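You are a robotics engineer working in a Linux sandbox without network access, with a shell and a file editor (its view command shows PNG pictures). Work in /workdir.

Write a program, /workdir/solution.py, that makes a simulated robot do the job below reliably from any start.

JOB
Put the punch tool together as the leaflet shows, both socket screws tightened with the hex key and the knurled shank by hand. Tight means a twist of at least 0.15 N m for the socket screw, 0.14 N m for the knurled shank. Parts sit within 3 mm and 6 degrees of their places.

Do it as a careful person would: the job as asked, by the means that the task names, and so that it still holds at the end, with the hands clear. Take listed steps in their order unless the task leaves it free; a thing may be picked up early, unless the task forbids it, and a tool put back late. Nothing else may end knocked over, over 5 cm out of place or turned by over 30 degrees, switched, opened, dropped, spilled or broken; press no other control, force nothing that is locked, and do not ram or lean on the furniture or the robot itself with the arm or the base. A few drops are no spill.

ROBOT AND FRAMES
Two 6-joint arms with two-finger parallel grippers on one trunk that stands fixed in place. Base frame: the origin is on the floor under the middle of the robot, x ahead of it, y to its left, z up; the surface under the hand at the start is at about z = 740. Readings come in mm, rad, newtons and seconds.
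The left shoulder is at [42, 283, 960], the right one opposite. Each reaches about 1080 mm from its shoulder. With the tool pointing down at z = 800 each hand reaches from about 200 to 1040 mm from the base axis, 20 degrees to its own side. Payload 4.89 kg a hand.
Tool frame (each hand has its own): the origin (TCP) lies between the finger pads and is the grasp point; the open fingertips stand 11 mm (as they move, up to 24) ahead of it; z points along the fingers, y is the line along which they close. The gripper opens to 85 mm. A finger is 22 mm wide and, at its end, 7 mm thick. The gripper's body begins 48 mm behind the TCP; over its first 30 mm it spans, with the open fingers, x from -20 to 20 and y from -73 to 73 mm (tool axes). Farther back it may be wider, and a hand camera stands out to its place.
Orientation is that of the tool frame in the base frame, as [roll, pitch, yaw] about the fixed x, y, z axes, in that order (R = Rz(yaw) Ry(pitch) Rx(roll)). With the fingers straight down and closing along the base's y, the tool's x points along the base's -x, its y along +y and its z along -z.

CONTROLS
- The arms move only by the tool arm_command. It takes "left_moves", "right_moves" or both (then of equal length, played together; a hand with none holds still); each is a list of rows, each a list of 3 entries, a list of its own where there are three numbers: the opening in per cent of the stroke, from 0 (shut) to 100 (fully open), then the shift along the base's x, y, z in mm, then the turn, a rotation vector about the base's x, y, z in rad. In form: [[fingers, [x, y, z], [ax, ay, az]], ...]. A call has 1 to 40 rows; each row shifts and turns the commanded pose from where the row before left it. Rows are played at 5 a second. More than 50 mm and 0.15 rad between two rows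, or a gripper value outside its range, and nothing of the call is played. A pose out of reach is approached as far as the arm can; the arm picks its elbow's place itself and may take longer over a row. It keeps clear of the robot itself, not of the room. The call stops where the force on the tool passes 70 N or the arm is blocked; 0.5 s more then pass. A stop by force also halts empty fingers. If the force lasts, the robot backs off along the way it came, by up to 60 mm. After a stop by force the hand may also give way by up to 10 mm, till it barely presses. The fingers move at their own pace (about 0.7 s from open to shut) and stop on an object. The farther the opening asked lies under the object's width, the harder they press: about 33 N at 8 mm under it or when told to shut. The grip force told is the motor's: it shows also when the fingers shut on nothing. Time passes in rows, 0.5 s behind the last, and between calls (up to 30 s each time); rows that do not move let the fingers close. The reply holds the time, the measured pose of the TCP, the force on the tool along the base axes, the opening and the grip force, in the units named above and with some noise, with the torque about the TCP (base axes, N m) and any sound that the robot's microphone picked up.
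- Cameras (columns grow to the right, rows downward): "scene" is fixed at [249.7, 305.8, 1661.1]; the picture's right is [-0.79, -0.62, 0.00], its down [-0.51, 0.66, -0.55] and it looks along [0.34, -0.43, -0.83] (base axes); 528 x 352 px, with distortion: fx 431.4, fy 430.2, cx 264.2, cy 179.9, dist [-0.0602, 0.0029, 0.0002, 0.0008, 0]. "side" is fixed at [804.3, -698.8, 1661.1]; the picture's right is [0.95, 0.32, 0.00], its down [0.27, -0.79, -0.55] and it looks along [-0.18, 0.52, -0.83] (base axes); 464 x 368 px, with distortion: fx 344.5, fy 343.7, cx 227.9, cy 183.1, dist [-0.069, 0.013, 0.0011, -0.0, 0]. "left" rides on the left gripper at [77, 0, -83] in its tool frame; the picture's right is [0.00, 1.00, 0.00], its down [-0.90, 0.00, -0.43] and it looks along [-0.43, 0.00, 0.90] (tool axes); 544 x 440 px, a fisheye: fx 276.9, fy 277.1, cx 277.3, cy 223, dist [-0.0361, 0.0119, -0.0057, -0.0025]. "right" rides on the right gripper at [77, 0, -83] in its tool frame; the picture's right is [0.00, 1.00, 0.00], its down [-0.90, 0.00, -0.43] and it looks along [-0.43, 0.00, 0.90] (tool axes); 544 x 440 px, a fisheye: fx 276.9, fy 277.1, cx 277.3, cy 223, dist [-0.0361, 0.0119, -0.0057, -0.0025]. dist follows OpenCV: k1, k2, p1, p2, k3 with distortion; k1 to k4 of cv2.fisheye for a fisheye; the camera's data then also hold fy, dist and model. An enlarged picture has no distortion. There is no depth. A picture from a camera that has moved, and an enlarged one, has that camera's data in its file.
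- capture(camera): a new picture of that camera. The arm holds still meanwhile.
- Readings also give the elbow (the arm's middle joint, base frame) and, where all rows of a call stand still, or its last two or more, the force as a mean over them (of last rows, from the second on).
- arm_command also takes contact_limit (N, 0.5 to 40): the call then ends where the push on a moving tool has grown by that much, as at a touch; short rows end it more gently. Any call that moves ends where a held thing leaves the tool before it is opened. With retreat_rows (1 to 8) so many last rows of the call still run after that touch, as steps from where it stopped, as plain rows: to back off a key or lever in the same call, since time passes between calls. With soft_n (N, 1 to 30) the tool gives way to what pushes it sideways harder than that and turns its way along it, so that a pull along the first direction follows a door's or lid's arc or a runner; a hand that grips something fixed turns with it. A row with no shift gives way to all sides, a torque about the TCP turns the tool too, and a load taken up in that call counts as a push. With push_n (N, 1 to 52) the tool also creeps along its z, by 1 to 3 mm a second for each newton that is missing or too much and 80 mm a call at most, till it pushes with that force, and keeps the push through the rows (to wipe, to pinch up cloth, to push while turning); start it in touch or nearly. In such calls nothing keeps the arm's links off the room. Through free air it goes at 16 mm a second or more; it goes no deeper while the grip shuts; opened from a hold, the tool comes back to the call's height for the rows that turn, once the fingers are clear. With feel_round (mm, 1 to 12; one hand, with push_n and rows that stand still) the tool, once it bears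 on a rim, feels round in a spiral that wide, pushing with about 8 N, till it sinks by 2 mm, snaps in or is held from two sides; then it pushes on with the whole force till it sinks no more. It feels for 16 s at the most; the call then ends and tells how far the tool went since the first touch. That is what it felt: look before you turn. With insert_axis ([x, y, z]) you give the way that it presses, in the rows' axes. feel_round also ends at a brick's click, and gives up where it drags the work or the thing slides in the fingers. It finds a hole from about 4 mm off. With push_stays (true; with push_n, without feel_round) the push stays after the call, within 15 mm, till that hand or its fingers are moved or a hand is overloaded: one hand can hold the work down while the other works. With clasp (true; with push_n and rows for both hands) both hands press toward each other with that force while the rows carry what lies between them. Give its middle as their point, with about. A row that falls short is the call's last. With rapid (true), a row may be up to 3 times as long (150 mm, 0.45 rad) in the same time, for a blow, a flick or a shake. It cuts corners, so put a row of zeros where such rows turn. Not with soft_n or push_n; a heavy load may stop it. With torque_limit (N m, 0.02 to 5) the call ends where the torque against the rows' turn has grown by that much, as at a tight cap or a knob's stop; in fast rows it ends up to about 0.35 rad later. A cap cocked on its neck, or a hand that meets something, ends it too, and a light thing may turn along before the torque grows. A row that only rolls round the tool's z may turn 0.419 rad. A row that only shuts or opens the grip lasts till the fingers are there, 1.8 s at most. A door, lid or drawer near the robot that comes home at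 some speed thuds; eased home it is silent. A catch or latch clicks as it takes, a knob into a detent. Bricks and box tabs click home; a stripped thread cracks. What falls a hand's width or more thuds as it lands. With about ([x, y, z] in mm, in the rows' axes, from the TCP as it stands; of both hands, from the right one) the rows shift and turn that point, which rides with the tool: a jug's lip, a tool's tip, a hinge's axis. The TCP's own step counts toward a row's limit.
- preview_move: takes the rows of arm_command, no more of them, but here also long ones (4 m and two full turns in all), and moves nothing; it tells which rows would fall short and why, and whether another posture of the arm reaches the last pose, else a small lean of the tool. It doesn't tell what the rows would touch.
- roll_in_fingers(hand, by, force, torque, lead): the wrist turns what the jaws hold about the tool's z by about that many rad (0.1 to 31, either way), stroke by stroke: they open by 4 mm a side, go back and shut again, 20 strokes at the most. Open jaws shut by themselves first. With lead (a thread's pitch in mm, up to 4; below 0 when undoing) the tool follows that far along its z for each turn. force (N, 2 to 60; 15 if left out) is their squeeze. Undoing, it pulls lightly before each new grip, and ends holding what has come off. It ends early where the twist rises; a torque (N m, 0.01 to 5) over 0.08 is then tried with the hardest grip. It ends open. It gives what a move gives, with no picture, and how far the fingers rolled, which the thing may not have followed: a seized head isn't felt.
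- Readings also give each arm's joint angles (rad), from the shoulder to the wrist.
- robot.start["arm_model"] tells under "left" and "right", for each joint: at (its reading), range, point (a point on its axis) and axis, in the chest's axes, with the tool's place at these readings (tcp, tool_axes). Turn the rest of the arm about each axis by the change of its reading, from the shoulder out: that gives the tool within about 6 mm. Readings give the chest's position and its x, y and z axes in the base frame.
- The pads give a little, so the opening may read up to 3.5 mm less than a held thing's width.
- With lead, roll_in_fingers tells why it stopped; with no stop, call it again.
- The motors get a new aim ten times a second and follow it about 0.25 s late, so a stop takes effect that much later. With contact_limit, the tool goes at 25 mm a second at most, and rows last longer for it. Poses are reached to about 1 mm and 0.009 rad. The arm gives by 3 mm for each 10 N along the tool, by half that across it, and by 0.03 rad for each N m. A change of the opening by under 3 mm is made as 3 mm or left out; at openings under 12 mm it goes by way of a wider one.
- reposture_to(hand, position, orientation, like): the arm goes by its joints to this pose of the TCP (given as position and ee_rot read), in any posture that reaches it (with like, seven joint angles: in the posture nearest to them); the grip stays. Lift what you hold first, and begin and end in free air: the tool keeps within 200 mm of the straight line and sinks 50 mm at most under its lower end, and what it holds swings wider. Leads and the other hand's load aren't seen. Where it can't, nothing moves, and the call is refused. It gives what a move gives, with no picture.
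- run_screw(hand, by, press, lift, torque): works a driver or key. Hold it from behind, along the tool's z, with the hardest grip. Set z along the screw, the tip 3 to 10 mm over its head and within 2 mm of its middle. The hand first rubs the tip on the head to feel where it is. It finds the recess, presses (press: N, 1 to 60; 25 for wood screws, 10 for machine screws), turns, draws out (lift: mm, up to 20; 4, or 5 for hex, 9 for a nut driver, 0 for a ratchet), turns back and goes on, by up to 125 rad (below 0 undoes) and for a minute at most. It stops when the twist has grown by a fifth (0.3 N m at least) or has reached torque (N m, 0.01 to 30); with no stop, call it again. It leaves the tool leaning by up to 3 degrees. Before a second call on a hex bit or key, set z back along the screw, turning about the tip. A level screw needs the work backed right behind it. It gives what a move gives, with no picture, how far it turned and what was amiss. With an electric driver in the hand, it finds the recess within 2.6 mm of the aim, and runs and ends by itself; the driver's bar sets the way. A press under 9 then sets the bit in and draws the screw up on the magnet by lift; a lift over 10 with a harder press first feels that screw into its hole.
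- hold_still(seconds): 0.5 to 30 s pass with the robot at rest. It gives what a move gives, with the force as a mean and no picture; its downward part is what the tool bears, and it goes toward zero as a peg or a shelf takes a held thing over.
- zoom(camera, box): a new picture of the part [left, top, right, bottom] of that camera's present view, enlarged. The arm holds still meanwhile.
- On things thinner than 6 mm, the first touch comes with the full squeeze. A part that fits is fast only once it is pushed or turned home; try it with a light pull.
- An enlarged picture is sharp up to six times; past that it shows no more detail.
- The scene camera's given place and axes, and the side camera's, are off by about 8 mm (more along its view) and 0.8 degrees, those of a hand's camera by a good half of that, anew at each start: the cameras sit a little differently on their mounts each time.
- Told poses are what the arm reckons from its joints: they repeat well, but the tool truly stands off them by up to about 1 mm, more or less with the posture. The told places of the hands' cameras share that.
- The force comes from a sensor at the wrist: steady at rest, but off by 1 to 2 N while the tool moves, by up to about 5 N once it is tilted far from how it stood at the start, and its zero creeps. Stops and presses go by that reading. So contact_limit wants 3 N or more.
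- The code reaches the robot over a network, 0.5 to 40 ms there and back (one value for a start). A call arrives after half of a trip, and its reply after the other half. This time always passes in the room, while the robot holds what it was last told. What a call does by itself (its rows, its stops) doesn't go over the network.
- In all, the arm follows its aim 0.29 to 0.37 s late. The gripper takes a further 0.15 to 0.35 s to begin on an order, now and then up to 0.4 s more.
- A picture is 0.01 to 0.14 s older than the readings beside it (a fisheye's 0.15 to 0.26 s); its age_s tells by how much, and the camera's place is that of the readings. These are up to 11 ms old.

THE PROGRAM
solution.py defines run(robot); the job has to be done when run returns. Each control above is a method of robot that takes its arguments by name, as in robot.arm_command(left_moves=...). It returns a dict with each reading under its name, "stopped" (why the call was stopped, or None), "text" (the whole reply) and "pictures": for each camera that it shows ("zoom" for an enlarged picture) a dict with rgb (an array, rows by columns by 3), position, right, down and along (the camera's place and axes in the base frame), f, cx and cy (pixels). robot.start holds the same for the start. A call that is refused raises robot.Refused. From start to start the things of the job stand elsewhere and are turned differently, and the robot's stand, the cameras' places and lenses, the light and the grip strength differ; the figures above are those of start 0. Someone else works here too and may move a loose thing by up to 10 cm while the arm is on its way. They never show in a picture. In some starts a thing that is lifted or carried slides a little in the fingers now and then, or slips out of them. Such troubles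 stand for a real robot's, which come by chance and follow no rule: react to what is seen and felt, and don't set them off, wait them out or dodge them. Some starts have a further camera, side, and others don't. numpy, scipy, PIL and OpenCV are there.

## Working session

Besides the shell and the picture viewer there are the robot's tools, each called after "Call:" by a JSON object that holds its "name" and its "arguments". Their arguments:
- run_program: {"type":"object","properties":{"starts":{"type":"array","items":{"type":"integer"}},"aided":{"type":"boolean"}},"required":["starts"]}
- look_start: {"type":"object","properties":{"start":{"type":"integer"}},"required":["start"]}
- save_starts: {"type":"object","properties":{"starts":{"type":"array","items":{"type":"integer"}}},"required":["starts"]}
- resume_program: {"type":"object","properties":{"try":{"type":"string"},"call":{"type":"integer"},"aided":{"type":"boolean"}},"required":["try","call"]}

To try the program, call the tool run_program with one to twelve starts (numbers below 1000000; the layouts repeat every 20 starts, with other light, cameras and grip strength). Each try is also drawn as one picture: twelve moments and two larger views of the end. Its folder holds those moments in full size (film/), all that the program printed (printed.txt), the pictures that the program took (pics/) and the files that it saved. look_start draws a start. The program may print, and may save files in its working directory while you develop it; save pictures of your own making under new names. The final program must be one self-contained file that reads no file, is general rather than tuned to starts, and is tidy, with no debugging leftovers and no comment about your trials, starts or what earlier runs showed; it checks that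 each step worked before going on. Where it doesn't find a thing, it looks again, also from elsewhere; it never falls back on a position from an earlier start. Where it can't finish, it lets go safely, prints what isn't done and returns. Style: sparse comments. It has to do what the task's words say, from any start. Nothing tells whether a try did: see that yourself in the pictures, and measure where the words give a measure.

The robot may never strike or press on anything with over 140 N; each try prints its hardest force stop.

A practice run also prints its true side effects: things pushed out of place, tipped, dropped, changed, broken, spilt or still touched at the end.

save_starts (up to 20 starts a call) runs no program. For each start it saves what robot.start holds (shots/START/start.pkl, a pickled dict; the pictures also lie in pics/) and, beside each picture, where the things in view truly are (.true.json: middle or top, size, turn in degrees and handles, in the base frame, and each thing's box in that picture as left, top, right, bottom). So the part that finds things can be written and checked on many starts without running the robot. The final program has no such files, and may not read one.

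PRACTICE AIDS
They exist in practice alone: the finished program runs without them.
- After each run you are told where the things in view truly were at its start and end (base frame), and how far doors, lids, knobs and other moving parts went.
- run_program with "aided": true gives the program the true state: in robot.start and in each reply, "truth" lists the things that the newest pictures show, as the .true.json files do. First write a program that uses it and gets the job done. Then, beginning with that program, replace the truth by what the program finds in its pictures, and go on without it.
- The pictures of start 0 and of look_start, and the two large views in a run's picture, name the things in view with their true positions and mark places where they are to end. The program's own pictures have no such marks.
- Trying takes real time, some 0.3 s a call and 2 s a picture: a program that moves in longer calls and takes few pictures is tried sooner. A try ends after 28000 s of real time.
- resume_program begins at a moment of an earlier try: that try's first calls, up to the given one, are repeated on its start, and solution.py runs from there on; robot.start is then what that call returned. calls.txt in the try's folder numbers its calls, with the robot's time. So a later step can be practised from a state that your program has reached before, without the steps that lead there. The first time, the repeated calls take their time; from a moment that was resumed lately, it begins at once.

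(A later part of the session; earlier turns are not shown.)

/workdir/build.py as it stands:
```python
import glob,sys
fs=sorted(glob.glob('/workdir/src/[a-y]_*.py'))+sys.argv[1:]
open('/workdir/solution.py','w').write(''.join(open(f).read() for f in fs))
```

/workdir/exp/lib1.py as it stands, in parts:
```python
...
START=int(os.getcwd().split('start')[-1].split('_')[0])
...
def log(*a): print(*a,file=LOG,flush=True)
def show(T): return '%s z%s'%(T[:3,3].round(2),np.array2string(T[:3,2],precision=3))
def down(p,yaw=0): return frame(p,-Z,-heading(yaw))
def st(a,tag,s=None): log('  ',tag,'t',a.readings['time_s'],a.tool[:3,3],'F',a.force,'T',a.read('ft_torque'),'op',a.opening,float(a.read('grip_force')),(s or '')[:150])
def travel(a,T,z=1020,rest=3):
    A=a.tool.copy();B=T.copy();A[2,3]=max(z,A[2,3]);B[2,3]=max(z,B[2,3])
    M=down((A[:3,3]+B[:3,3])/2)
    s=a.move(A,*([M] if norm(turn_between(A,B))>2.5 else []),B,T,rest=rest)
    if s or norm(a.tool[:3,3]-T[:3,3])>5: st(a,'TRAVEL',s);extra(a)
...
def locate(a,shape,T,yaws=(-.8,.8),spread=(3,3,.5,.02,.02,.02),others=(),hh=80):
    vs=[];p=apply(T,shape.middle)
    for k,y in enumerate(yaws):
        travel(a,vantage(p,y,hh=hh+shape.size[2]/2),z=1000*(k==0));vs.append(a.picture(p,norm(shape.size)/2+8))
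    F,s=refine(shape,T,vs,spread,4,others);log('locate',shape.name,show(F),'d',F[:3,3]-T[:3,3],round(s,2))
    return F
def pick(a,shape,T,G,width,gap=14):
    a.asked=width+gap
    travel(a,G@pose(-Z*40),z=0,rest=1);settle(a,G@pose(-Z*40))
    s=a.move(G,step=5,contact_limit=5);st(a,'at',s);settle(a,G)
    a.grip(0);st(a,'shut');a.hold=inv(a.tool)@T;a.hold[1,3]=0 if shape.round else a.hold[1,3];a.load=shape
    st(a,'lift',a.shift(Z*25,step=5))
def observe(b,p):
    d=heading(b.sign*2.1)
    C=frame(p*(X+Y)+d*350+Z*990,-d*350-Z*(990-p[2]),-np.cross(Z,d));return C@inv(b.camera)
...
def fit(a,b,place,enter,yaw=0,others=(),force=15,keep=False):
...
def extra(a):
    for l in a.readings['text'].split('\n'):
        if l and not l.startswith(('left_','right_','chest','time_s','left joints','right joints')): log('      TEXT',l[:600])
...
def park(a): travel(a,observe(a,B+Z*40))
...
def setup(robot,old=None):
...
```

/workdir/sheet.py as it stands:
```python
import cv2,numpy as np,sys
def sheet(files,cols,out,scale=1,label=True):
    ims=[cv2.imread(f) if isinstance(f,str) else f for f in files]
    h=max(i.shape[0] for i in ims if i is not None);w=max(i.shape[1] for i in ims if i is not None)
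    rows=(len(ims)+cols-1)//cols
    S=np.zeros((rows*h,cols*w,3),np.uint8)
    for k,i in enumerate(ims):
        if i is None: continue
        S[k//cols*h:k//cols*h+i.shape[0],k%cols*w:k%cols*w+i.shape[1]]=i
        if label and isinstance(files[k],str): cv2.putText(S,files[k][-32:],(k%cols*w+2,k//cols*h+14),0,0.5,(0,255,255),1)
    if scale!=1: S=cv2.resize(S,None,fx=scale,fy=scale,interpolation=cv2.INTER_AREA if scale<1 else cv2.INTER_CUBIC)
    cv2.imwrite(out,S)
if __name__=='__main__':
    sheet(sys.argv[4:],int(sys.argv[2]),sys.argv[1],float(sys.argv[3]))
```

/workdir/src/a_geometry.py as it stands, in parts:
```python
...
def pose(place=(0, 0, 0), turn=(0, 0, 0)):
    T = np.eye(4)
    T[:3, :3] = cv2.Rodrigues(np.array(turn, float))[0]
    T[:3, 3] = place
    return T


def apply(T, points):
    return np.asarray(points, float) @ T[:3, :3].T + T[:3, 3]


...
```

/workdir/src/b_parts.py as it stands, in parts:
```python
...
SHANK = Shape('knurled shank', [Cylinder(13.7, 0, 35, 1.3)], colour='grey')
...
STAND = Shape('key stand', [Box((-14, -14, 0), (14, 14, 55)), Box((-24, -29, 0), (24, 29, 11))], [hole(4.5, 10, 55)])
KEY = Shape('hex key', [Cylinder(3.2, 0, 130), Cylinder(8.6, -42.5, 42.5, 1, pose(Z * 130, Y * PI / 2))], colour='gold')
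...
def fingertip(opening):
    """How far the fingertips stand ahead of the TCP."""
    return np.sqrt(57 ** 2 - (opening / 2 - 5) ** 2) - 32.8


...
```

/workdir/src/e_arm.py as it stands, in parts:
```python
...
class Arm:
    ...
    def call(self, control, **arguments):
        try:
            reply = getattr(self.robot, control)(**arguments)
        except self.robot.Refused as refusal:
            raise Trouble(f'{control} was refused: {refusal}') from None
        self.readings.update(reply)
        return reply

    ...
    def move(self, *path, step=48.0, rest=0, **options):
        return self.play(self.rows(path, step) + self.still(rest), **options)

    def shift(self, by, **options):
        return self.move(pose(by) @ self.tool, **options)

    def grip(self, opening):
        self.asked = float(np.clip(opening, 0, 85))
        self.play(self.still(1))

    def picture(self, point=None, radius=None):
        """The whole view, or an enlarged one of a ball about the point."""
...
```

Call:
{"name": "run_program", "arguments": {"starts": [3,23,43,63], "aided": true}}

```text
start 3: the program ran to its end; ended at 419 s after 269 calls; force stops 0; side effects: none; picture: runs/010_start3/film.png
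truly, at the start (base frame, mm): stripper plate middle [485.0, -54.0, 749.0], turned 118.0 degrees; punch bar middle [702.0, -381.0, 766.0], turned -87.0 degrees; head plate middle [762.0, -380.0, 769.0], turned -90.0 degrees; guide pillar middle [715.0, 240.0, 809.0], turned -90.0 degrees; dowel pin middle [665.0, 240.0, 773.0], turned -90.0 degrees; die button middle [507.0, -399.0, 752.0], turned -174.0 degrees; die spring middle [441.0, -321.0, 760.0], turned -25.0 degrees; guide bush middle [416.0, -432.0, 752.0], turned 86.0 degrees; round punch middle [750.0, 158.0, 765.0], turned -117.0 degrees; guide pillar middle [715.0, 190.0, 809.0], turned -90.0 degrees; dowel pin middle [665.0, 190.0, 773.0], turned -90.0 degrees; die button middle [419.0, -206.0, 752.0], turned -101.0 degrees; die spring middle [751.0, -138.0, 760.0], turned 77.0 degrees; guide bush middle [595.0, -510.0, 752.0], turned 140.0 degrees; round punch middle [732.0, 24.0, 765.0], turned -170.0 degrees; socket screw middle [717.0, 91.0, 772.0], turned -138.0 degrees
truly, at the end (base frame, mm): stripper plate middle [613.0, -101.0, 777.0], turned -90.0 degrees; punch bar middle [702.0, -381.0, 766.0], turned -87.0 degrees; head plate middle [762.0, -380.0, 769.0], turned -90.0 degrees; guide pillar middle [715.0, 240.0, 809.0], turned -90.0 degrees; dowel pin middle [628.0, -52.0, 774.0], turned -91.0 degrees; die button middle [600.0, -148.0, 766.0], turned -174.0 degrees; die spring middle [441.0, -321.0, 760.0], turned -25.0 degrees; guide bush middle [416.0, -432.0, 752.0], turned 86.0 degrees; round punch middle [750.0, 158.0, 765.0], turned -117.0 degrees; guide pillar middle [715.0, 190.0, 809.0], turned -90.0 degrees; dowel pin middle [629.0, -148.0, 777.0], turned -90.0 degrees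; die button middle [601.0, -52.0, 766.0], turned -102.0 degrees; die spring middle [751.0, -138.0, 760.0], turned 77.0 degrees; guide bush middle [595.0, -510.0, 752.0], turned 140.0 degrees; round punch middle [732.0, 24.0, 765.0], turned -170.0 degrees; socket screw middle [628.0, -118.0, 785.0], turned -139.0 degrees

start 23: the program ran to its end; ended at 482 s after 309 calls; force stops 0; side effects: none; picture: runs/010_start23/film.png
truly, at the start (base frame, mm): stripper plate middle [485.0, -54.0, 749.0], turned 118.0 degrees; punch bar middle [702.0, -381.0, 766.0], turned -87.0 degrees; head plate middle [762.0, -380.0, 769.0], turned -90.0 degrees; guide pillar middle [715.0, 240.0, 809.0], turned -90.0 degrees; dowel pin middle [665.0, 240.0, 773.0], turned -90.0 degrees; die button middle [507.0, -399.0, 752.0], turned -174.0 degrees; die spring middle [441.0, -321.0, 760.0], turned -25.0 degrees; guide bush middle [416.0, -432.0, 752.0], turned 86.0 degrees; round punch middle [750.0, 158.0, 765.0], turned -117.0 degrees; guide pillar middle [715.0, 190.0, 809.0], turned -90.0 degrees; dowel pin middle [665.0, 190.0, 773.0], turned -90.0 degrees; die button middle [419.0, -206.0, 752.0], turned -101.0 degrees; die spring middle [751.0, -138.0, 760.0], turned 77.0 degrees; guide bush middle [595.0, -510.0, 752.0], turned 140.0 degrees; round punch middle [732.0, 24.0, 765.0], turned -170.0 degrees; socket screw middle [717.0, 91.0, 772.0], turned -138.0 degrees
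truly, at the end (base frame, mm): stripper plate middle [485.0, -54.0, 749.0], turned 118.0 degrees; punch bar middle [600.0, -100.0, 819.0], turned -90.0 degrees; head plate middle [600.0, -100.0, 842.0], turned -90.0 degrees; guide pillar middle [600.0, -18.0, 800.0], turned -143.0 degrees; dowel pin middle [665.0, 240.0, 773.0], turned -90.0 degrees; die button middle [507.0, -399.0, 752.0], turned -174.0 degrees; die spring middle [600.0, -18.0, 788.0], turned -23.0 degrees; guide bush middle [600.0, -18.0, 821.0], turned 85.0 degrees; round punch middle [750.0, 158.0, 765.0], turned -117.0 degrees; guide pillar middle [600.0, -182.0, 800.0], turned -143.0 degrees; dowel pin middle [665.0, 190.0, 773.0], turned -90.0 degrees; die button middle [419.0, -206.0, 752.0], turned -101.0 degrees; die spring middle [600.0, -181.0, 788.0], turned 67.0 degrees; guide bush middle [600.0, -182.0, 821.0], turned 138.0 degrees; round punch middle [599.0, -148.0, 808.0], turned -170.0 degrees; socket screw middle [717.0, 91.0, 772.0], turned -138.0 degrees

start 43: the program ran to its end; ended at 433 s after 263 calls; force stops 0; side effects: none; picture: runs/010_start43/film.png
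truly, at the start (base frame, mm): stripper plate middle [485.0, -54.0, 749.0], turned 118.0 degrees; punch bar middle [702.0, -381.0, 766.0], turned -87.0 degrees; head plate middle [762.0, -380.0, 769.0], turned -90.0 degrees; guide pillar middle [715.0, 240.0, 809.0], turned -90.0 degrees; dowel pin middle [665.0, 240.0, 773.0], turned -90.0 degrees; die button middle [507.0, -399.0, 752.0], turned -174.0 degrees; die spring middle [441.0, -321.0, 760.0], turned -25.0 degrees; guide bush middle [416.0, -432.0, 752.0], turned 86.0 degrees; round punch middle [750.0, 158.0, 765.0], turned -117.0 degrees; guide pillar middle [715.0, 190.0, 809.0], turned -90.0 degrees; dowel pin middle [665.0, 190.0, 773.0], turned -90.0 degrees; die button middle [419.0, -206.0, 752.0], turned -101.0 degrees; die spring middle [751.0, -138.0, 760.0], turned 77.0 degrees; guide bush middle [595.0, -510.0, 752.0], turned 140.0 degrees; round punch middle [732.0, 24.0, 765.0], turned -170.0 degrees; socket screw middle [717.0, 91.0, 772.0], turned -138.0 degrees
truly, at the end (base frame, mm): stripper plate middle [613.0, -101.0, 777.0], turned -90.0 degrees; punch bar middle [702.0, -381.0, 766.0], turned -87.0 degrees; head plate middle [762.0, -380.0, 769.0], turned -90.0 degrees; guide pillar middle [715.0, 240.0, 809.0], turned -90.0 degrees; dowel pin middle [628.0, -52.0, 776.0], turned -91.0 degrees; die button middle [487.0, -455.0, 752.0], turned -176.0 degrees; die spring middle [441.0, -321.0, 760.0], turned -25.0 degrees; guide bush middle [416.0, -432.0, 752.0], turned 86.0 degrees; round punch middle [750.0, 158.0, 765.0], turned -117.0 degrees; guide pillar middle [715.0, 190.0, 809.0], turned -90.0 degrees; dowel pin middle [628.0, -148.0, 773.0], turned -91.0 degrees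; die button middle [601.0, -52.0, 766.0], turned -114.0 degrees; die spring middle [751.0, -138.0, 760.0], turned 77.0 degrees; guide bush middle [595.0, -510.0, 752.0], turned 140.0 degrees; round punch middle [732.0, 24.0, 765.0], turned -170.0 degrees; socket screw middle [628.0, -118.0, 785.0], turned -138.0 degrees

start 63: the program ran to its end; ended at 489 s after 306 calls; force stops 0; side effects: none; picture: runs/010_start63/film.png
truly, at the start (base frame, mm): stripper plate middle [485.0, -54.0, 749.0], turned 118.0 degrees; punch bar middle [702.0, -381.0, 766.0], turned -87.0 degrees; head plate middle [762.0, -380.0, 769.0], turned -90.0 degrees; guide pillar middle [715.0, 240.0, 809.0], turned -90.0 degrees; dowel pin middle [665.0, 240.0, 773.0], turned -90.0 degrees; die button middle [507.0, -399.0, 752.0], turned -174.0 degrees; die spring middle [441.0, -321.0, 760.0], turned -25.0 degrees; guide bush middle [416.0, -432.0, 752.0], turned 86.0 degrees; round punch middle [750.0, 158.0, 765.0], turned -117.0 degrees; guide pillar middle [715.0, 190.0, 809.0], turned -90.0 degrees; dowel pin middle [665.0, 190.0, 773.0], turned -90.0 degrees; die button middle [419.0, -206.0, 752.0], turned -101.0 degrees; die spring middle [751.0, -138.0, 760.0], turned 77.0 degrees; guide bush middle [595.0, -510.0, 752.0], turned 140.0 degrees; round punch middle [732.0, 24.0, 765.0], turned -170.0 degrees; socket screw middle [717.0, 91.0, 772.0], turned -138.0 degrees
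truly, at the end (base frame, mm): stripper plate middle [485.0, -54.0, 749.0], turned 118.0 degrees; punch bar middle [601.0, -100.0, 822.0], turned -90.0 degrees; head plate middle [599.0, -100.0, 843.0], turned -90.0 degrees; guide pillar middle [600.0, -18.0, 800.0], turned -142.0 degrees; dowel pin middle [665.0, 240.0, 773.0], turned -90.0 degrees; die button middle [507.0, -399.0, 752.0], turned -174.0 degrees; die spring middle [601.0, -18.0, 788.0], turned -24.0 degrees; guide bush middle [600.0, -18.0, 821.0], turned 86.0 degrees; round punch middle [750.0, 158.0, 765.0], turned -117.0 degrees; guide pillar middle [600.0, -182.0, 800.0], turned -142.0 degrees; dowel pin middle [665.0, 190.0, 773.0], turned -90.0 degrees; die button middle [419.0, -206.0, 752.0], turned -101.0 degrees; die spring middle [601.0, -182.0, 789.0], turned 67.0 degrees; guide bush middle [600.0, -182.0, 821.0], turned 140.0 degrees; round punch middle [600.0, -147.0, 809.0], turned -170.0 degrees; socket screw middle [717.0, 91.0, 772.0], turned -138.0 degrees
```

```bash
cd /workdir; cat > lg.sh <<'E'
grep -v -e ' at t' -e ' lift t' -e ' one ' -e hover -e ' open t' -e '^cal' runs/$1/log.txt | sed 's/  */ /g; s/ T \[[^]]*\]//; s/stopped in row/s/; s/ t [0-9.]* / /' | cut -c1-${2:-150}
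E
sh lg.sh 010_start3
```

```text
locate dowel pin [662.86 190.37 753.98] z[0.002 0.001 1. ] d [-2.14 0.37 -0.02] 0.65
 shut [662.5 190.2 802.2] F [ 0.6 -0.9 0.4] op 8.0 41.4 
 hold [-0.36 0. 48.22] z[-0.002 -0.008 -1. ] -> [-0.13 0.52 48.26] z[-0.006 -0.001 -1. ] 0.51
 left 12.6 [ 625.7 -147.8 814.5] F [ 0.5 -0.5 0.8] op 8.0 40.9 s 3 (le
 left 12.5 [ 625.7 -147.7 814.4] F [ 0.7 -1. 1.3] op 8.0 41.3 s 3 (le
 push left 12.5 [ 625.7 -147.8 814.4] F [-2. 2. 14.3] op 8.0 40.9 
 relaxed left 12.5 [ 625.7 -147.8 814.4] F [ 0.3 -0.5 3.6] op 8.0 41.0 
 SEAT dowel pin [ 20.4 -47.95 26.31] z[-0.001 0.007 1. ] 0.51
 touch left 12.1 [ 625.3 -147.7 827.7] F [ 0.5 -0.8 -0.3] op 0.0 33.4 
 press20 left 6.9 [ 627. -149. 822.5] F [ 0.8 -1.5 16.7] op 0.0 30.8 
 press35 left 5.7 [ 627.1 -149.5 821.3] F [-3.5 2.7 34.2] op 0.0 30.9 
 press52 left 4.8 [ 626.8 -149.1 820.4] F [-9.2 7.6 53. ] op 0.0 30.9 
 press52 left 3.7 [ 626.6 -148.5 819.3] F [-10.4 8.9 52. ] op 0.0 31.1 
 SEAT dowel pin [ 21.03 -47.99 18.21] z[ 0.006 -0.014 1. ] 0.44
locate dowel pin [662.86 240.32 754.08] z[0.003 0.001 1. ] d [-2.14 0.32 0.08] 0.63
 shut [662.7 240.2 802.3] F [ 1. -0.5 0.2] op 8.0 40.6 
 hold [ 0.03 0. 48.22] z[-0.007 -0.007 -1. ] -> [ 0.04 0.84 48.71] z[-0.012 -0.001 -1. ] 0.48
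 left 11.6 [625.6 -51.7 814. ] F [ 0.5 -0.6 0.2] op 8.0 41.0 s 4 (le
 left 9.3 [625.5 -51.7 811.7] F [ 1.3 -1.2 -4.6] op 8.0 40.9 s 3 (le
 push left 8.0 [625.8 -52.1 810.4] F [-1.6 0.3 14.9] op 8.0 40.8 
 relaxed left 8.0 [625.8 -52.1 810.4] F [ 2.5 -2.1 2. ] op 8.0 40.0 
 SEAT dowel pin [20.14 48.16 22.07] z[-0.001 0.005 1. ] 0.56
 touch left 7.8 [625.5 -48.6 823.4] F [-0.5 -1. 1.1] op 0.0 32.4 
 press20 left 6.5 [626.1 -49.3 822.1] F [-1.8 -1. 19.7] op 0.0 32.8 
 press35 left 4.2 [626.3 -49.8 819.8] F [-4.4 3.3 33. ] op 0.0 32.9 
 press52 left 2.9 [626.3 -49.3 818.5] F [-8.8 6.9 51.4] op 0.0 33.1 
 press52 left 1.5 [626.4 -49. 817.1] F [-7.8 7.5 49.8] op 0.0 32.8 
 SEAT dowel pin [20.1 48.17 15.51] z[ 0.008 -0.017 1. ] 0.53
locate die button [ 418.53 -206.21 739.95] z[ 0.001 -0. 1. ] d [-0.47 -0.21 -0.05] 0.69
 shut [ 418.6 -206.1 779.3] F [-0.2 -0.3 0.4] op 19.6 41.1 
 hold [ 0.14 0. 39.35] z[-0.003 -0.004 -1. ] -> [ 0.3 0.12 39.53] z[-0.006 -0.001 -1. ] 0.63
 left 12.2 [599.7 -52.9 805.7] F [ 0.6 0.8 -0.7] op 19.6 40.7 s 4 (ri
 left 10.5 [599.9 -52.4 804. ] F [ 1.2 1.5 -3.6] op 19.6 40.6 s 3 (ri
 push left 7.8 [600.3 -52.3 801.3] F [-2.9 0.6 15.1] op 19.6 40.9 
 relaxed left 7.8 [600.3 -52.4 801.3] F [1.9 3.1 0.4] op 19.6 40.9 
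 SEAT die button [-7.87 47.77 22.14] z[0.005 0.002 1. ] 0.63
 touch left 7.9 [599.6 -51.9 809.8] F [0.4 0.1 0.7] op 0.0 29.2 
 press20 left 7.4 [599.8 -52. 809.3] F [-3.3 -0.5 19.3] op 0.0 30.8 
 press35 left -0.1 [599.7 -51.5 801.8] F [-6.8 -2.4 34.7] op 0.0 31.3 
 press52 left -0.1 [599.6 -51.5 801.8] F [-11.6 -4.7 52.8] op 0.0 31.1 
 press52 left -0.1 [599.6 -51.5 801.8] F [-11.5 -4.7 52.8] op 0.0 30.7 
 SEAT die button [-7.81 48.27 14.21] z[ 0.003 -0.002 1. ] 0.65
locate die button [ 507.36 -398.57 739.9 ] z[-0. -0.002 1. ] d [ 0.36 0.43 -0.1 ] 0.67
 shut [ 507.7 -398.5 779.8] F [-0.5 -0.2 0.1] op 20.0 40.4 
 hold [ 0.7 0. 39.89] z[-0.009 0. -1. ] -> [ 1.01 -0.06 40.04] z[-0.016 0.008 -1. ] 0.62
 left 12.1 [ 599.7 -148.3 806.1] F [ 0.1 0.3 -0.1] op 20.0 40.5 s 4 (ri
 left 10.5 [ 600.1 -148.1 804.5] F [ 0.4 0.4 -0.3] op 20.0 40.5 s 3 (ri
 push left 10.5 [ 600.1 -148.1 804.5] F [-3.7 -1.2 14.7] op 20.0 40.8 
 relaxed left 10.5 [ 600.2 -148.1 804.5] F [-0.1 0.2 -1.6] op 20.0 41.5 
 SEAT die button [ -7.83 -47.81 24.06] z[ 0.005 -0.001 1. ] 0.63
 touch left 10.3 [ 599.6 -148.2 812.3] F [-0.4 0.4 1.1] op 0.0 32.7 
 press20 left 8.7 [ 599.6 -148.1 810.7] F [-5.1 -1.5 19.6] op 0.0 30.6 
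 press35 left 4.3 [ 599.8 -148.1 806.3] F [-7.7 -2.6 31.5] op 0.0 31.5 
 press52 left -0.4 [ 599.6 -148. 801.6] F [-13.3 -4.7 50.9] op 0.0 30.9 
 press52 left -0.5 [ 599.6 -147.9 801.5] F [-12.8 -4.5 50.5] op 0.0 31.5 
 SEAT die button [ -7.76 -47.81 13.71] z[ 0.004 -0.001 1. ] 0.61
locate stripper plate [485.02 -53.57 738.95] z[-0.001 0. 1. ] d [ 0.02 0.43 -1.05] 0.54
 shut [484.8 -53.9 761.2] F [-0.3 0.5 0.1] op 53.6 40.7 
 hold [-0.1 -0.45 22.25] z[-0.004 0.005 -1. ] -> [-0.69 -0.4 21.78] z[ 0.001 0.014 -1. ] 0.58
 left 11.7 [ 613.3 -100. 801.4] F [ 0. 0.2 -6.2] op 53.6 40.5 s 6 (ri
 left -0.4 [613.3 -99.9 789.3] F [ 0. 0.1 -5.1] op 53.6 40.2 s 4 (ri
 push left -0.4 [613.4 -99.8 789.3] F [-4.8 -2.4 10.5] op 53.6 40.5 
 relaxed left -0.4 [613.4 -99.8 789.3] F [-0.6 -0.4 0.3] op 53.6 40.6 
 SEAT stripper plate [ 5.08 -0.21 27.65] z[0.007 0.004 1. ] 0.57
locate socket screw [714.38 91.61 754.16] z[0.052 0.013 0.999] d [-0.62 1.61 0.16] 0.58
 shut [715.2 91.6 806.1] F [-0.5 -0.4 0.3] op 12.8 41.3 
 hold [ 1.02 0. 51.93] z[-0.056 0.018 -0.998] -> [ 2.57 -0.36 51.06] z[-0.084 0.045 -0.995] 0.5
 left 0.4 [ 623.8 -119.1 819.1] F [ 0. -0.6 0.2] op 12.8 41.0 s 7 (le
 push left 0.3 [ 623.8 -119.1 819. ] F [-5.7 4. 14.4] op 12.8 40.5 
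 relaxed left 0.4 [ 623.8 -119.1 819.1] F [-2.8 1.7 1.5] op 12.8 41.4 
 SEAT socket screw [ 20.29 -17.72 27.45] z[-0.004 -0.004 1. ] 0.43
locate socket screw [653.19 36.72 743.65] z[ 0.794 -0.599 0.102] d [-1.47 1.52 -0.23] 0.51
 TRAVEL [676.1 13. 959.6] F [ 1.7 -3. 1.8] op 24.4 0.1 
 at [-10.13 3.48 113.66] [675.4 15.8 879.4] F [ 0.8 -3.7 2.3] op 24.4 0.0 
 shut [675.5 15.7 879.4] F [ 0.7 -4.1 1.9] op 0.0 29.3 
 TRAVEL [670.5 19.4 919.8] F [ 0.9 -3.6 1.8] op 0.0 29.1 
 hold [-61.99 0. 124.6 ] z[-0.686 -0.216 -0.695] -> [-61.38 -1.79 125.35] z[-0.686 -0.219 -0.694] 0.15
 left -3.1 [676.7 -32.6 819.1] F [ 0.9 -2.7 2.4] op 0.0 29.1 
 push left -1.3 [677.3 -33.7 820.9] F [ 0.4 -3.2 1.6] op 0.0 30.2 
 relaxed left -0.2 [677.6 -33.7 822. ] F [ 0.8 -2.8 1.1] op 0.0 29.2 
 SEAT socket screw [20.45 17.84 37.69] z[-0.001 -0. 1. ] 0.11
```

```bash
cd /workdir && sh lg.sh 010_start43 | grep -e press -e touch -e 'push left' -e SEAT -e 'locate die' | head -26; echo; sh lg.sh 010_start23 | sed -n '/locate punch bar/,$p' | grep -v relaxed; echo; sh lg.sh 010_start63 | sed -n '/locate punch bar/,/locate round/p' | grep -e left -e SEAT;  sh lg.sh 010_start63 | tail -8; python3 sheet.py /tmp/a.png 4 .6 $(ls runs/010_start23/pics/*zoom.png | tail -4) $(ls runs/010_start63/pics/*zoom.png | tail -10 | head -4) $(ls runs/010_start3/pics/*zoom.png | tail -10 | head -4)
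```

```text
 push left 7.7 [ 630. -148.3 808.9] F [-1.8 1.3 9.6] op 8.1 40.6 
 SEAT dowel pin [ 20.01 -47.92 22.18] z[ 0.011 -0.007 1. ] 0.46
 touch left 7.1 [ 629.4 -147.3 822.6] F [ 0. -0.7 0.9] op 0.0 30.7 
 press20 left 2.3 [ 629.4 -147.6 817.8] F [-4.2 1.1 19.1] op 0.0 30.8 
 press35 left -0.2 [ 629.3 -147. 815.3] F [-7.3 4.4 33.9] op 0.0 30.6 
 press52 left -0.3 [ 629.2 -147.1 815.2] F [-12.1 10.5 52.9] op 0.0 31.0 
 press52 left -0.3 [ 629.2 -147.1 815.2] F [-12.1 10.3 52.8] op 0.0 30.6 
 SEAT dowel pin [ 20. -47.91 15.13] z[ 0.011 -0.019 1. ] 0.47
 push left 7.0 [630.6 -52.2 808.2] F [-1. 2. 14.1] op 8.1 40.9 
 SEAT dowel pin [20.13 48.13 21.25] z[ 0.028 -0.008 1. ] 0.48
 touch left 6.5 [628.7 -48.1 822.1] F [ 0.1 -0.1 1. ] op 0.0 33.1 
 press20 left 6.2 [629.8 -49.2 821.8] F [-2.3 0.3 19.9] op 0.0 33.2 
 press35 left 5.4 [629.7 -49.1 821. ] F [-6.3 3.6 35.8] op 0.0 32.9 
 press52 left 4.6 [629.2 -49.2 820.2] F [-10.5 6.6 50.9] op 0.0 32.3 
 press52 left 3.2 [629. -48.7 818.8] F [-12.2 6.9 50.9] op 0.0 32.4 
 SEAT dowel pin [20.46 47.91 18.3 ] z[ 0.027 -0.017 0.999] 0.46
locate die button [ 418.5 -206.78 739.86] z[ 0.003 -0.002 1. ] d [-0.5 -0.78 -0.14] 0.69
 push left 3.1 [600.2 -52.6 795.9] F [-1.7 -0.5 13.2] op 18.5 40.1 
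 SEAT die button [-7.33 48.49 17.19] z[-0.001 -0.002 1. ] 0.61
 touch left 2.9 [600.1 -53.4 804.4] F [ 0. -0.3 1. ] op 0.0 33.2 
 press20 left -0.4 [600.2 -53.4 801.1] F [-4.7 -3.3 19. ] op 0.0 30.6 
 press35 left -0.5 [600.2 -53.4 801. ] F [-8.7 -5.5 34.7] op 0.0 29.9 
 press52 left -0.5 [600.2 -53.4 801. ] F [-13.5 -8.1 52.6] op 0.0 31.1 
 press52 left -0.5 [600.2 -53.4 801. ] F [-13.5 -8.2 52.6] op 0.0 30.8 
 SEAT die button [-6.96 48.43 14.26] z[0.003 0.001 1. ] 0.62
locate die button [ 507.09 -399.18 739.83] z[ 0.001 -0.002 1. ] d [ 0.09 -0.18 -0.17] 0.68

locate punch bar [ 701.45 -380.48 760.12] z[-0. -0. 1.] d [-0.55 0.52 0.12] 0.52
 shut [ 700.9 -380.9 779.9] F [-0.8 0.3 2.4] op 29.9 41.0 
 hold [-0.29 -0.54 19.78] z[-0.005 -0.001 -1. ] -> [ 0.2 0.04 19.63] z[-0.005 0.005 -1. ] 0.44
 left 16.6 [600.1 -99.6 849.3] F [ 0.2 0.4 -2.2] op 29.9 41.0 s 9 (ri
 left 16.5 [600.1 -99.7 849.2] F [ 0.4 0.6 -3.3] op 29.9 40.7 s 3 (ri
 push left 16.3 [600.1 -99.6 849. ] F [-2.2 1. 10.4] op 29.9 40.8 
 SEAT punch bar [-7.92 0.96 76.14] z[ 0.003 -0. 1. ] 0.18
 touch left 15.7 [ 599.7 -100. 864.8] F [-0.3 0.2 0.7] op 0.0 32.7 
 press20 left 14.3 [600.3 -99.8 863.4] F [-4.5 -1.8 21. ] op 0.0 30.8 
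 press35 left 11.6 [599.8 -99.8 860.7] F [-5.1 -1.8 33.5] op 0.0 30.8 
 press52 left -0.5 [600. -99.7 848.6] F [-8.1 -2.1 46.8] op 0.0 31.0 
 press52 left -0.8 [600.2 -99.6 848.3] F [-9.2 -3.1 53.1] op 0.0 31.0 
 SEAT punch bar [-7.4 0.68 73.25] z[-0.002 0. 1. ] 0.4
locate round punch [731.99 24.1 740.31] z[-0.002 -0. 1. ] d [-0.01 0.1 0.31] 0.61
 shut [732.3 24.5 807.1] F [0.4 0.4 0.2] op 13.6 40.7 
 hold [ 0.45 0. 66.79] z[ 0. -0.007 -1. ] -> [ 0.16 0.17 66.3 ] z[ 0.002 0.008 -1. ] 0.61
 left 40.1 [ 600.2 -147.9 889.5] F [ 0.3 0.2 -0.9] op 13.6 41.0 s 4 (ri
 left 0.2 [ 599.7 -148. 849.6] F [-1.6 0.3 6. ] op 13.6 40.9 
 push left 0.2 [ 599.7 -148. 849.6] F [-3.3 -1. 16. ] op 13.6 40.7 
 SEAT round punch [ -8.46 -47.83 43.62] z[-0.004 0.009 1. ] 0.43
locate head plate [ 761.23 -379.75 760.32] z[-0.001 -0.001 1. ] d [-0.77 0.25 0.32] 0.54
 shut [ 761.7 -379.4 779.2] F [ 0.4 0.1 -0.2] op 29.9 40.7 
 hold [ 0.22 0.48 18.89] z[ 0.008 0.001 -1. ] -> [ 0.58 0.08 18.57] z[ 0.005 0.001 -1. ] 0.53
 left 0.5 [599.8 -99.7 852.2] F [ 0.2 0.7 -2.6] op 29.9 40.2 s 8 (ri
 push left 0.4 [600. -99.7 852.1] F [-3.2 -1. 13. ] op 29.9 40.6 
 SEAT head plate [-7.86 -0.27 93.54] z[-0.002 0. 1. ] 0.49
locate knurled shank [ 582.72 -350.51 753.77] z[-0.405 0.914 -0.01 ] d [-2.99 4.2 0.07] 0.4
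 at [-0.35 -0.18 0.49] [ 568.9 -320.3 766.8] F [-0.1 0. 1.1] op 39.2 0.0 
 shut [ 568.9 -320.3 766.9] F [-0.2 -0.2 1.5] op 26.8 40.3 
 hold [13.69 0. 32.99] z[-0.703 -0.003 -0.711] -> [16.05 0.07 31.73] z[-0.713 -0.001 -0.701] 0.43
 left 7.1 [ 500.2 -287.7 781. ] F [-0.3 0.4 -0.2] op 26.8 41.1 
 left 7.1 [ 500.2 -287.7 781. ] F [-0.3 -0.1 -0.4] op 26.8 40.6 
 push left 4.9 [ 501. -289.5 778.8] F [ 0. 0.2 -0.5] op 26.8 40.3 
 SEAT knurled shank [-100.74 -199.35 1.01] z[ 0.007 -0.016 1. ] 0.48

 left 17.9 [ 598.9 -100. 850.5] F [ 1.6 0. -1.8] op 30.0 42.6 s 9 (ri
 left 16.9 [ 598.9 -100. 849.5] F [ 1.9 0.2 -4.7] op 30.0 42.6 s 3 (ri
 push left 16.3 [599.7 -99.8 848.9] F [-1.5 0.3 10.3] op 30.0 43.3 
 relaxed left 16.3 [599.7 -99.8 848.9] F [0.8 0.2 0.6] op 30.0 42.5 
 SEAT punch bar [-7.66 0.5 77.45] z[-0. -0.001 1. ] 0.22
 touch left 15.9 [599.4 -99.8 865.2] F [0.3 0.2 1.4] op 0.0 31.2 
 press20 left 15.1 [ 599.9 -100. 864.4] F [-1.2 -2.6 18.8] op 0.0 32.9 
 press35 left 12.8 [ 600.1 -100. 862.1] F [-4.1 -4.7 34.8] op 0.0 32.8 
 press52 left 6.2 [ 600.6 -100.2 855.5] F [-7.3 -6.4 48.7] op 0.0 32.4 
 press52 left 2.2 [ 600.8 -100. 851.5] F [-8.5 -4.7 49.1] op 0.0 33.0 
 SEAT punch bar [-7.28 0.75 75.39] z[ 0.004 -0.028 1. ] 0.46
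 at [ 0.64 -0.15 -0.11] [ 569.7 -320.6 766.2] F [ 1.9 -0.2 -0.5] op 39.3 0.1 
 shut [ 569.7 -320.6 766.3] F [ 1.6 -0.2 -0.7] op 26.7 43.2 
 hold [13.96 0. 32.21] z[-0.703 -0.002 -0.711] -> [16.87 -0.69 30.8 ] z[-0.743 -0.002 -0.669] 0.52
 left 6.6 [ 501.5 -288.1 780.3] F [ 0.9 -0.8 -2. ] op 26.7 42.9 
 left 6.6 [ 501.5 -288.1 780.3] F [ 0.9 -0.5 -2.3] op 26.7 42.9 
 push left 1.9 [ 503.9 -292.1 775.6] F [ 1.1 -0.5 -1.3] op 26.7 42.6 
 relaxed left 1.5 [ 503.9 -292.2 775.2] F [ 1.2 -0.6 -1.5] op 26.7 42.9 
 SEAT knurled shank [ -99.85 -200.24 1.62] z[ 0.009 -0.015 1. ] 0.52
```

View /tmp/a.png

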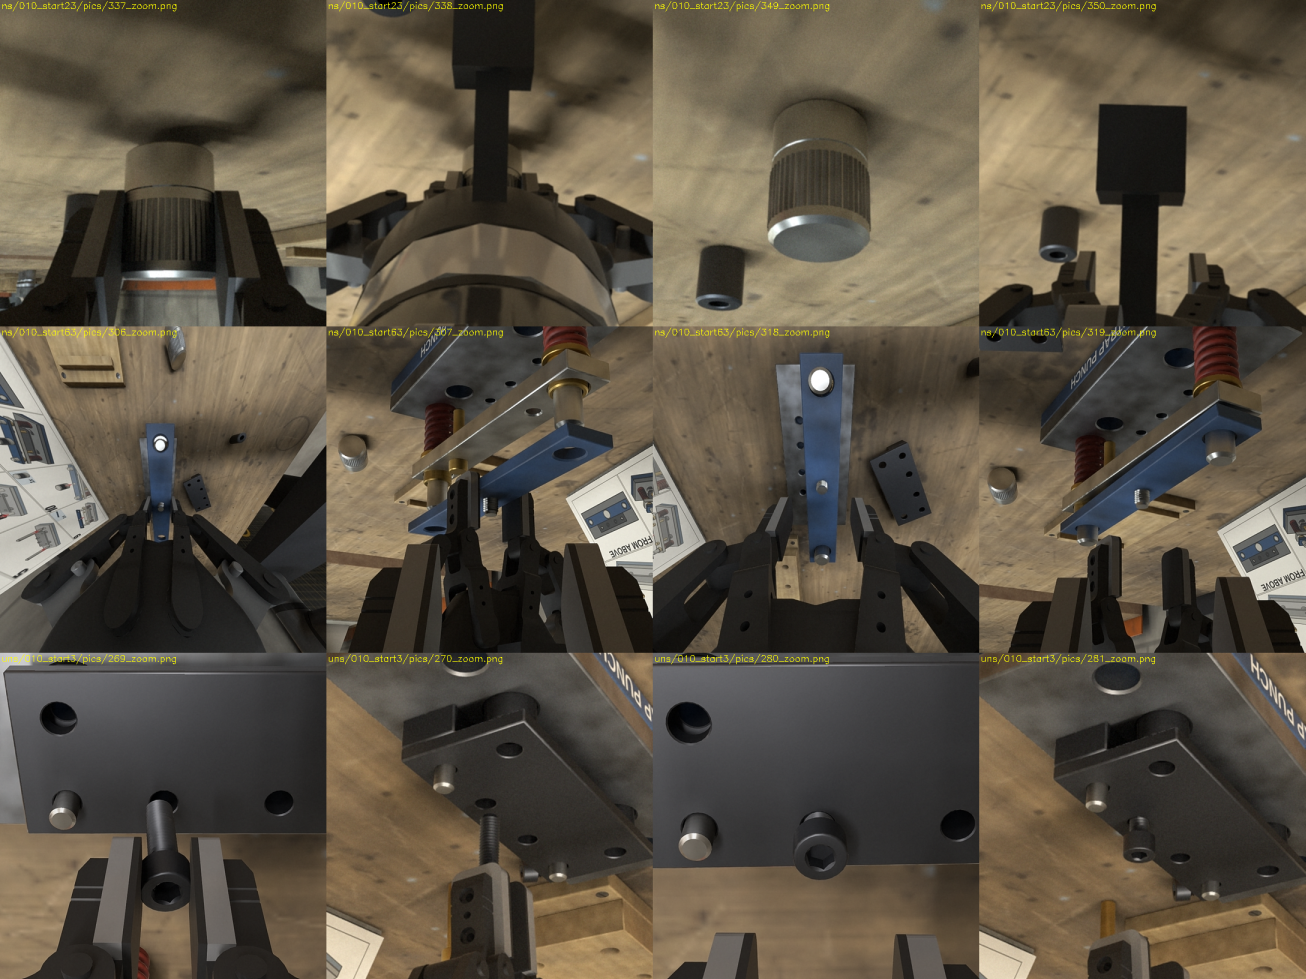

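```bash
cd /workdir
tail -2 runs/010_start3/calls.txt runs/010_start23/calls.txt 2>/dev/null || (tail -n2 runs/010_start3/calls.txt; tail -n2 runs/010_start23/calls.txt)
cat > exp/e3.py <<'E'
def run(robot):
    L,R=setup(robot,f'010_start{START}')
    if START==3:
        L.grip(60);park(L)
        T=locate(L,KEY,pose((572,290,756)),spread=(8,8,3,.03,.03,.1),hh=70,yaws=(-1,1),others=[(STAND,pose((572,290,740)))])
        G=T@down(Z*135);pick(L,KEY,T,G,17);L.shift(Z*80,step=10)
        travel(L,down(apply(L.base,(20,-18,62+135+45))),z=1060)
        p=apply(L.tool,Z*90);R.move(observe(R,p),rest=3)
        R.picture(p,100);R.picture(p-Z*60,50);L.picture(p,40)
        st(L,'end');log(show(L.hold))
    if START==23:
        T=locate(R,SHANK,R.base@pose((-100.7,-199.4,0)))
        G=down(apply(T,Z*(15+fingertip(27))));pick(R,SHANK,T,G,27)
        fit(R,L,(-8,0,100),12,force=6,keep=True)
        L.picture(apply(R.base,(-8,0,110)),40)
        for k in range(4):
            r=R.call('roll_in_fingers',hand='right',by=12,force=20,torque=.3,lead=1.5);st(R,'roll',r['stopped']);extra(R)
            log([k for k in r if not k.startswith(('left_','right_'))])
            L.picture(apply(R.base,(-8,0,110)),40)
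E
python3 build.py exp/lib1.py exp/e3.py
```

```text
268 419.0 s zoom
269 419.1 s zoom
308 481.6 s zoom
309 481.6 s zoom
```

Call:
{"name": "resume_program", "arguments": {"try": "010_start3", "call": 269}}

```text
start 3: the program ran to its end; ended at 449 s after 22 calls; force stops 0; side effects: pt key is still touched; picture: runs/011_start3/film.png
truly, at the start (base frame, mm): stripper plate middle [485.0, -54.0, 749.0], turned 118.0 degrees; punch bar middle [702.0, -381.0, 766.0], turned -87.0 degrees; head plate middle [762.0, -380.0, 769.0], turned -90.0 degrees; guide pillar middle [715.0, 240.0, 809.0], turned -90.0 degrees; dowel pin middle [665.0, 240.0, 773.0], turned -90.0 degrees; die button middle [507.0, -399.0, 752.0], turned -174.0 degrees; die spring middle [441.0, -321.0, 760.0], turned -25.0 degrees; guide bush middle [416.0, -432.0, 752.0], turned 86.0 degrees; round punch middle [750.0, 158.0, 765.0], turned -117.0 degrees; guide pillar middle [715.0, 190.0, 809.0], turned -90.0 degrees; dowel pin middle [665.0, 190.0, 773.0], turned -90.0 degrees; die button middle [419.0, -206.0, 752.0], turned -101.0 degrees; die spring middle [751.0, -138.0, 760.0], turned 77.0 degrees; guide bush middle [595.0, -510.0, 752.0], turned 140.0 degrees; round punch middle [732.0, 24.0, 765.0], turned -170.0 degrees; socket screw middle [717.0, 91.0, 772.0], turned -138.0 degrees
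truly, at the end (base frame, mm): stripper plate middle [613.0, -101.0, 777.0], turned -90.0 degrees; punch bar middle [702.0, -381.0, 766.0], turned -87.0 degrees; head plate middle [762.0, -380.0, 769.0], turned -90.0 degrees; guide pillar middle [715.0, 240.0, 809.0], turned -90.0 degrees; dowel pin middle [628.0, -52.0, 774.0], turned -91.0 degrees; die button middle [600.0, -148.0, 766.0], turned -174.0 degrees; die spring middle [441.0, -321.0, 760.0], turned -25.0 degrees; guide bush middle [416.0, -432.0, 752.0], turned 86.0 degrees; round punch middle [750.0, 158.0, 765.0], turned -117.0 degrees; guide pillar middle [715.0, 190.0, 809.0], turned -90.0 degrees; dowel pin middle [629.0, -148.0, 777.0], turned -90.0 degrees; die button middle [601.0, -52.0, 766.0], turned -102.0 degrees; die spring middle [751.0, -138.0, 760.0], turned 77.0 degrees; guide bush middle [595.0, -510.0, 752.0], turned 140.0 degrees; round punch middle [732.0, 24.0, 765.0], turned -170.0 degrees; socket screw middle [628.0, -118.0, 785.0], turned -139.0 degrees
```

Call:
{"name": "resume_program", "arguments": {"try": "010_start23", "call": 309}}

```text
start 23: the program ran to its end; ended at 634 s after 34 calls; force stops 0; side effects: none; picture: runs/012_start23/film.png
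truly, at the start (base frame, mm): stripper plate middle [485.0, -54.0, 749.0], turned 118.0 degrees; punch bar middle [702.0, -381.0, 766.0], turned -87.0 degrees; head plate middle [762.0, -380.0, 769.0], turned -90.0 degrees; guide pillar middle [715.0, 240.0, 809.0], turned -90.0 degrees; dowel pin middle [665.0, 240.0, 773.0], turned -90.0 degrees; die button middle [507.0, -399.0, 752.0], turned -174.0 degrees; die spring middle [441.0, -321.0, 760.0], turned -25.0 degrees; guide bush middle [416.0, -432.0, 752.0], turned 86.0 degrees; round punch middle [750.0, 158.0, 765.0], turned -117.0 degrees; guide pillar middle [715.0, 190.0, 809.0], turned -90.0 degrees; dowel pin middle [665.0, 190.0, 773.0], turned -90.0 degrees; die button middle [419.0, -206.0, 752.0], turned -101.0 degrees; die spring middle [751.0, -138.0, 760.0], turned 77.0 degrees; guide bush middle [595.0, -510.0, 752.0], turned 140.0 degrees; round punch middle [732.0, 24.0, 765.0], turned -170.0 degrees; socket screw middle [717.0, 91.0, 772.0], turned -138.0 degrees
truly, at the end (base frame, mm): stripper plate middle [485.0, -54.0, 749.0], turned 118.0 degrees; punch bar middle [600.0, -99.0, 819.0], turned -91.0 degrees; head plate middle [600.0, -100.0, 842.0], turned -91.0 degrees; guide pillar middle [601.0, -18.0, 800.0], turned -147.0 degrees; dowel pin middle [665.0, 240.0, 773.0], turned -90.0 degrees; die button middle [507.0, -399.0, 752.0], turned -174.0 degrees; die spring middle [601.0, -18.0, 788.0], turned -24.0 degrees; guide bush middle [602.0, -18.0, 821.0], turned 84.0 degrees; round punch middle [750.0, 158.0, 765.0], turned -117.0 degrees; guide pillar middle [599.0, -182.0, 800.0], turned -147.0 degrees; dowel pin middle [665.0, 190.0, 773.0], turned -90.0 degrees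; die button middle [419.0, -206.0, 752.0], turned -101.0 degrees; die spring middle [599.0, -182.0, 788.0], turned 67.0 degrees; guide bush middle [598.0, -182.0, 821.0], turned 137.0 degrees; round punch middle [599.0, -148.0, 808.0], turned -171.0 degrees; socket screw middle [717.0, 91.0, 772.0], turned -138.0 degrees
```

```bash
cd /workdir; sh lg.sh 011_start3; sh lg.sh 012_start23 400; python3 sheet.py /tmp/a.png 5 .6 runs/011_start3/pics/*zoom.png $(ls runs/012_start23/pics/*zoom.png | tail -7 | head -5)
```

```text
 TRAVEL [676.8 -33.5 899.2] F [ 1. -2.7 1.7] op 60.4 0.3 
 TRAVEL [675.5 -31.5 910.3] F [ 1.2 -3. 1.7] op 60.4 0.2 
locate hex key [567.44 291.16 756.28] z[-0.014 -0.004 1. ] d [-4.56 1.16 0.28] 0.59
 shut [566.2 291.2 891.2] F [-0.5 -1. 0.5] op 17.6 41.5 
 end [ 625.6 -117.4 980.9] F [ 0.4 -1.8 -0.4] op 17.6 41.3 
[ -0.02 0.17 134.93] z[ 0.005 -0.006 -1. ]
locate knurled shank [ 507.2 -300.89 739.77] z[ 0.015 -0.001 1. ] d [ 0.65 -1.7 -0.45] 0.47
 shut [ 507.9 -301.2 778.2] F [0.1 0.8 0. ] op 26.8 40.6 
 hold [ 0.89 0. 38.43] z[-0.02 -0.005 -1. ] -> [ 0.63 0.51 38.14] z[-0.021 -0.006 -1. ] 0.48
 left 5.3 [599.2 -99.6 883.6] F [0. 0.6 0.7] op 26.8 40.6 s 5 (ri
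 left 5.3 [599.3 -99.6 883.6] F [ 0.5 0.7 -0.2] op 26.8 40.7 s 3 (ri
 push left 5.3 [599.3 -99.6 883.6] F [-0.4 0.3 4.8] op 26.8 41.5 
 relaxed left 5.3 [599.3 -99.6 883.6] F [0.4 0.8 0.3] op 26.8 41.2 
 roll [598.5 -99.6 882.2] F [ 0.3 0.4 -0.3] op 40.7 0.0 
 TEXT fingers rolled: 12.008
 TEXT strokes: 6
['stopped', 'text', 'time_s', 'chest position', 'chest axes', 'fingers rolled', 'strokes', 'pictures']
 TEXT fingers rolled: 6.894
 TEXT strokes: 5
['stopped', 'text', 'time_s', 'chest position', 'chest axes', 'fingers rolled', 'strokes', 'pictures']
 TEXT fingers rolled: 0.017
 TEXT strokes: 2
['stopped', 'text', 'time_s', 'chest position', 'chest axes', 'fingers rolled', 'strokes', 'pictures']
 TEXT fingers rolled: 0.105
 TEXT strokes: 2
['stopped', 'text', 'time_s', 'chest position', 'chest axes', 'fingers rolled', 'strokes', 'pictures']
```

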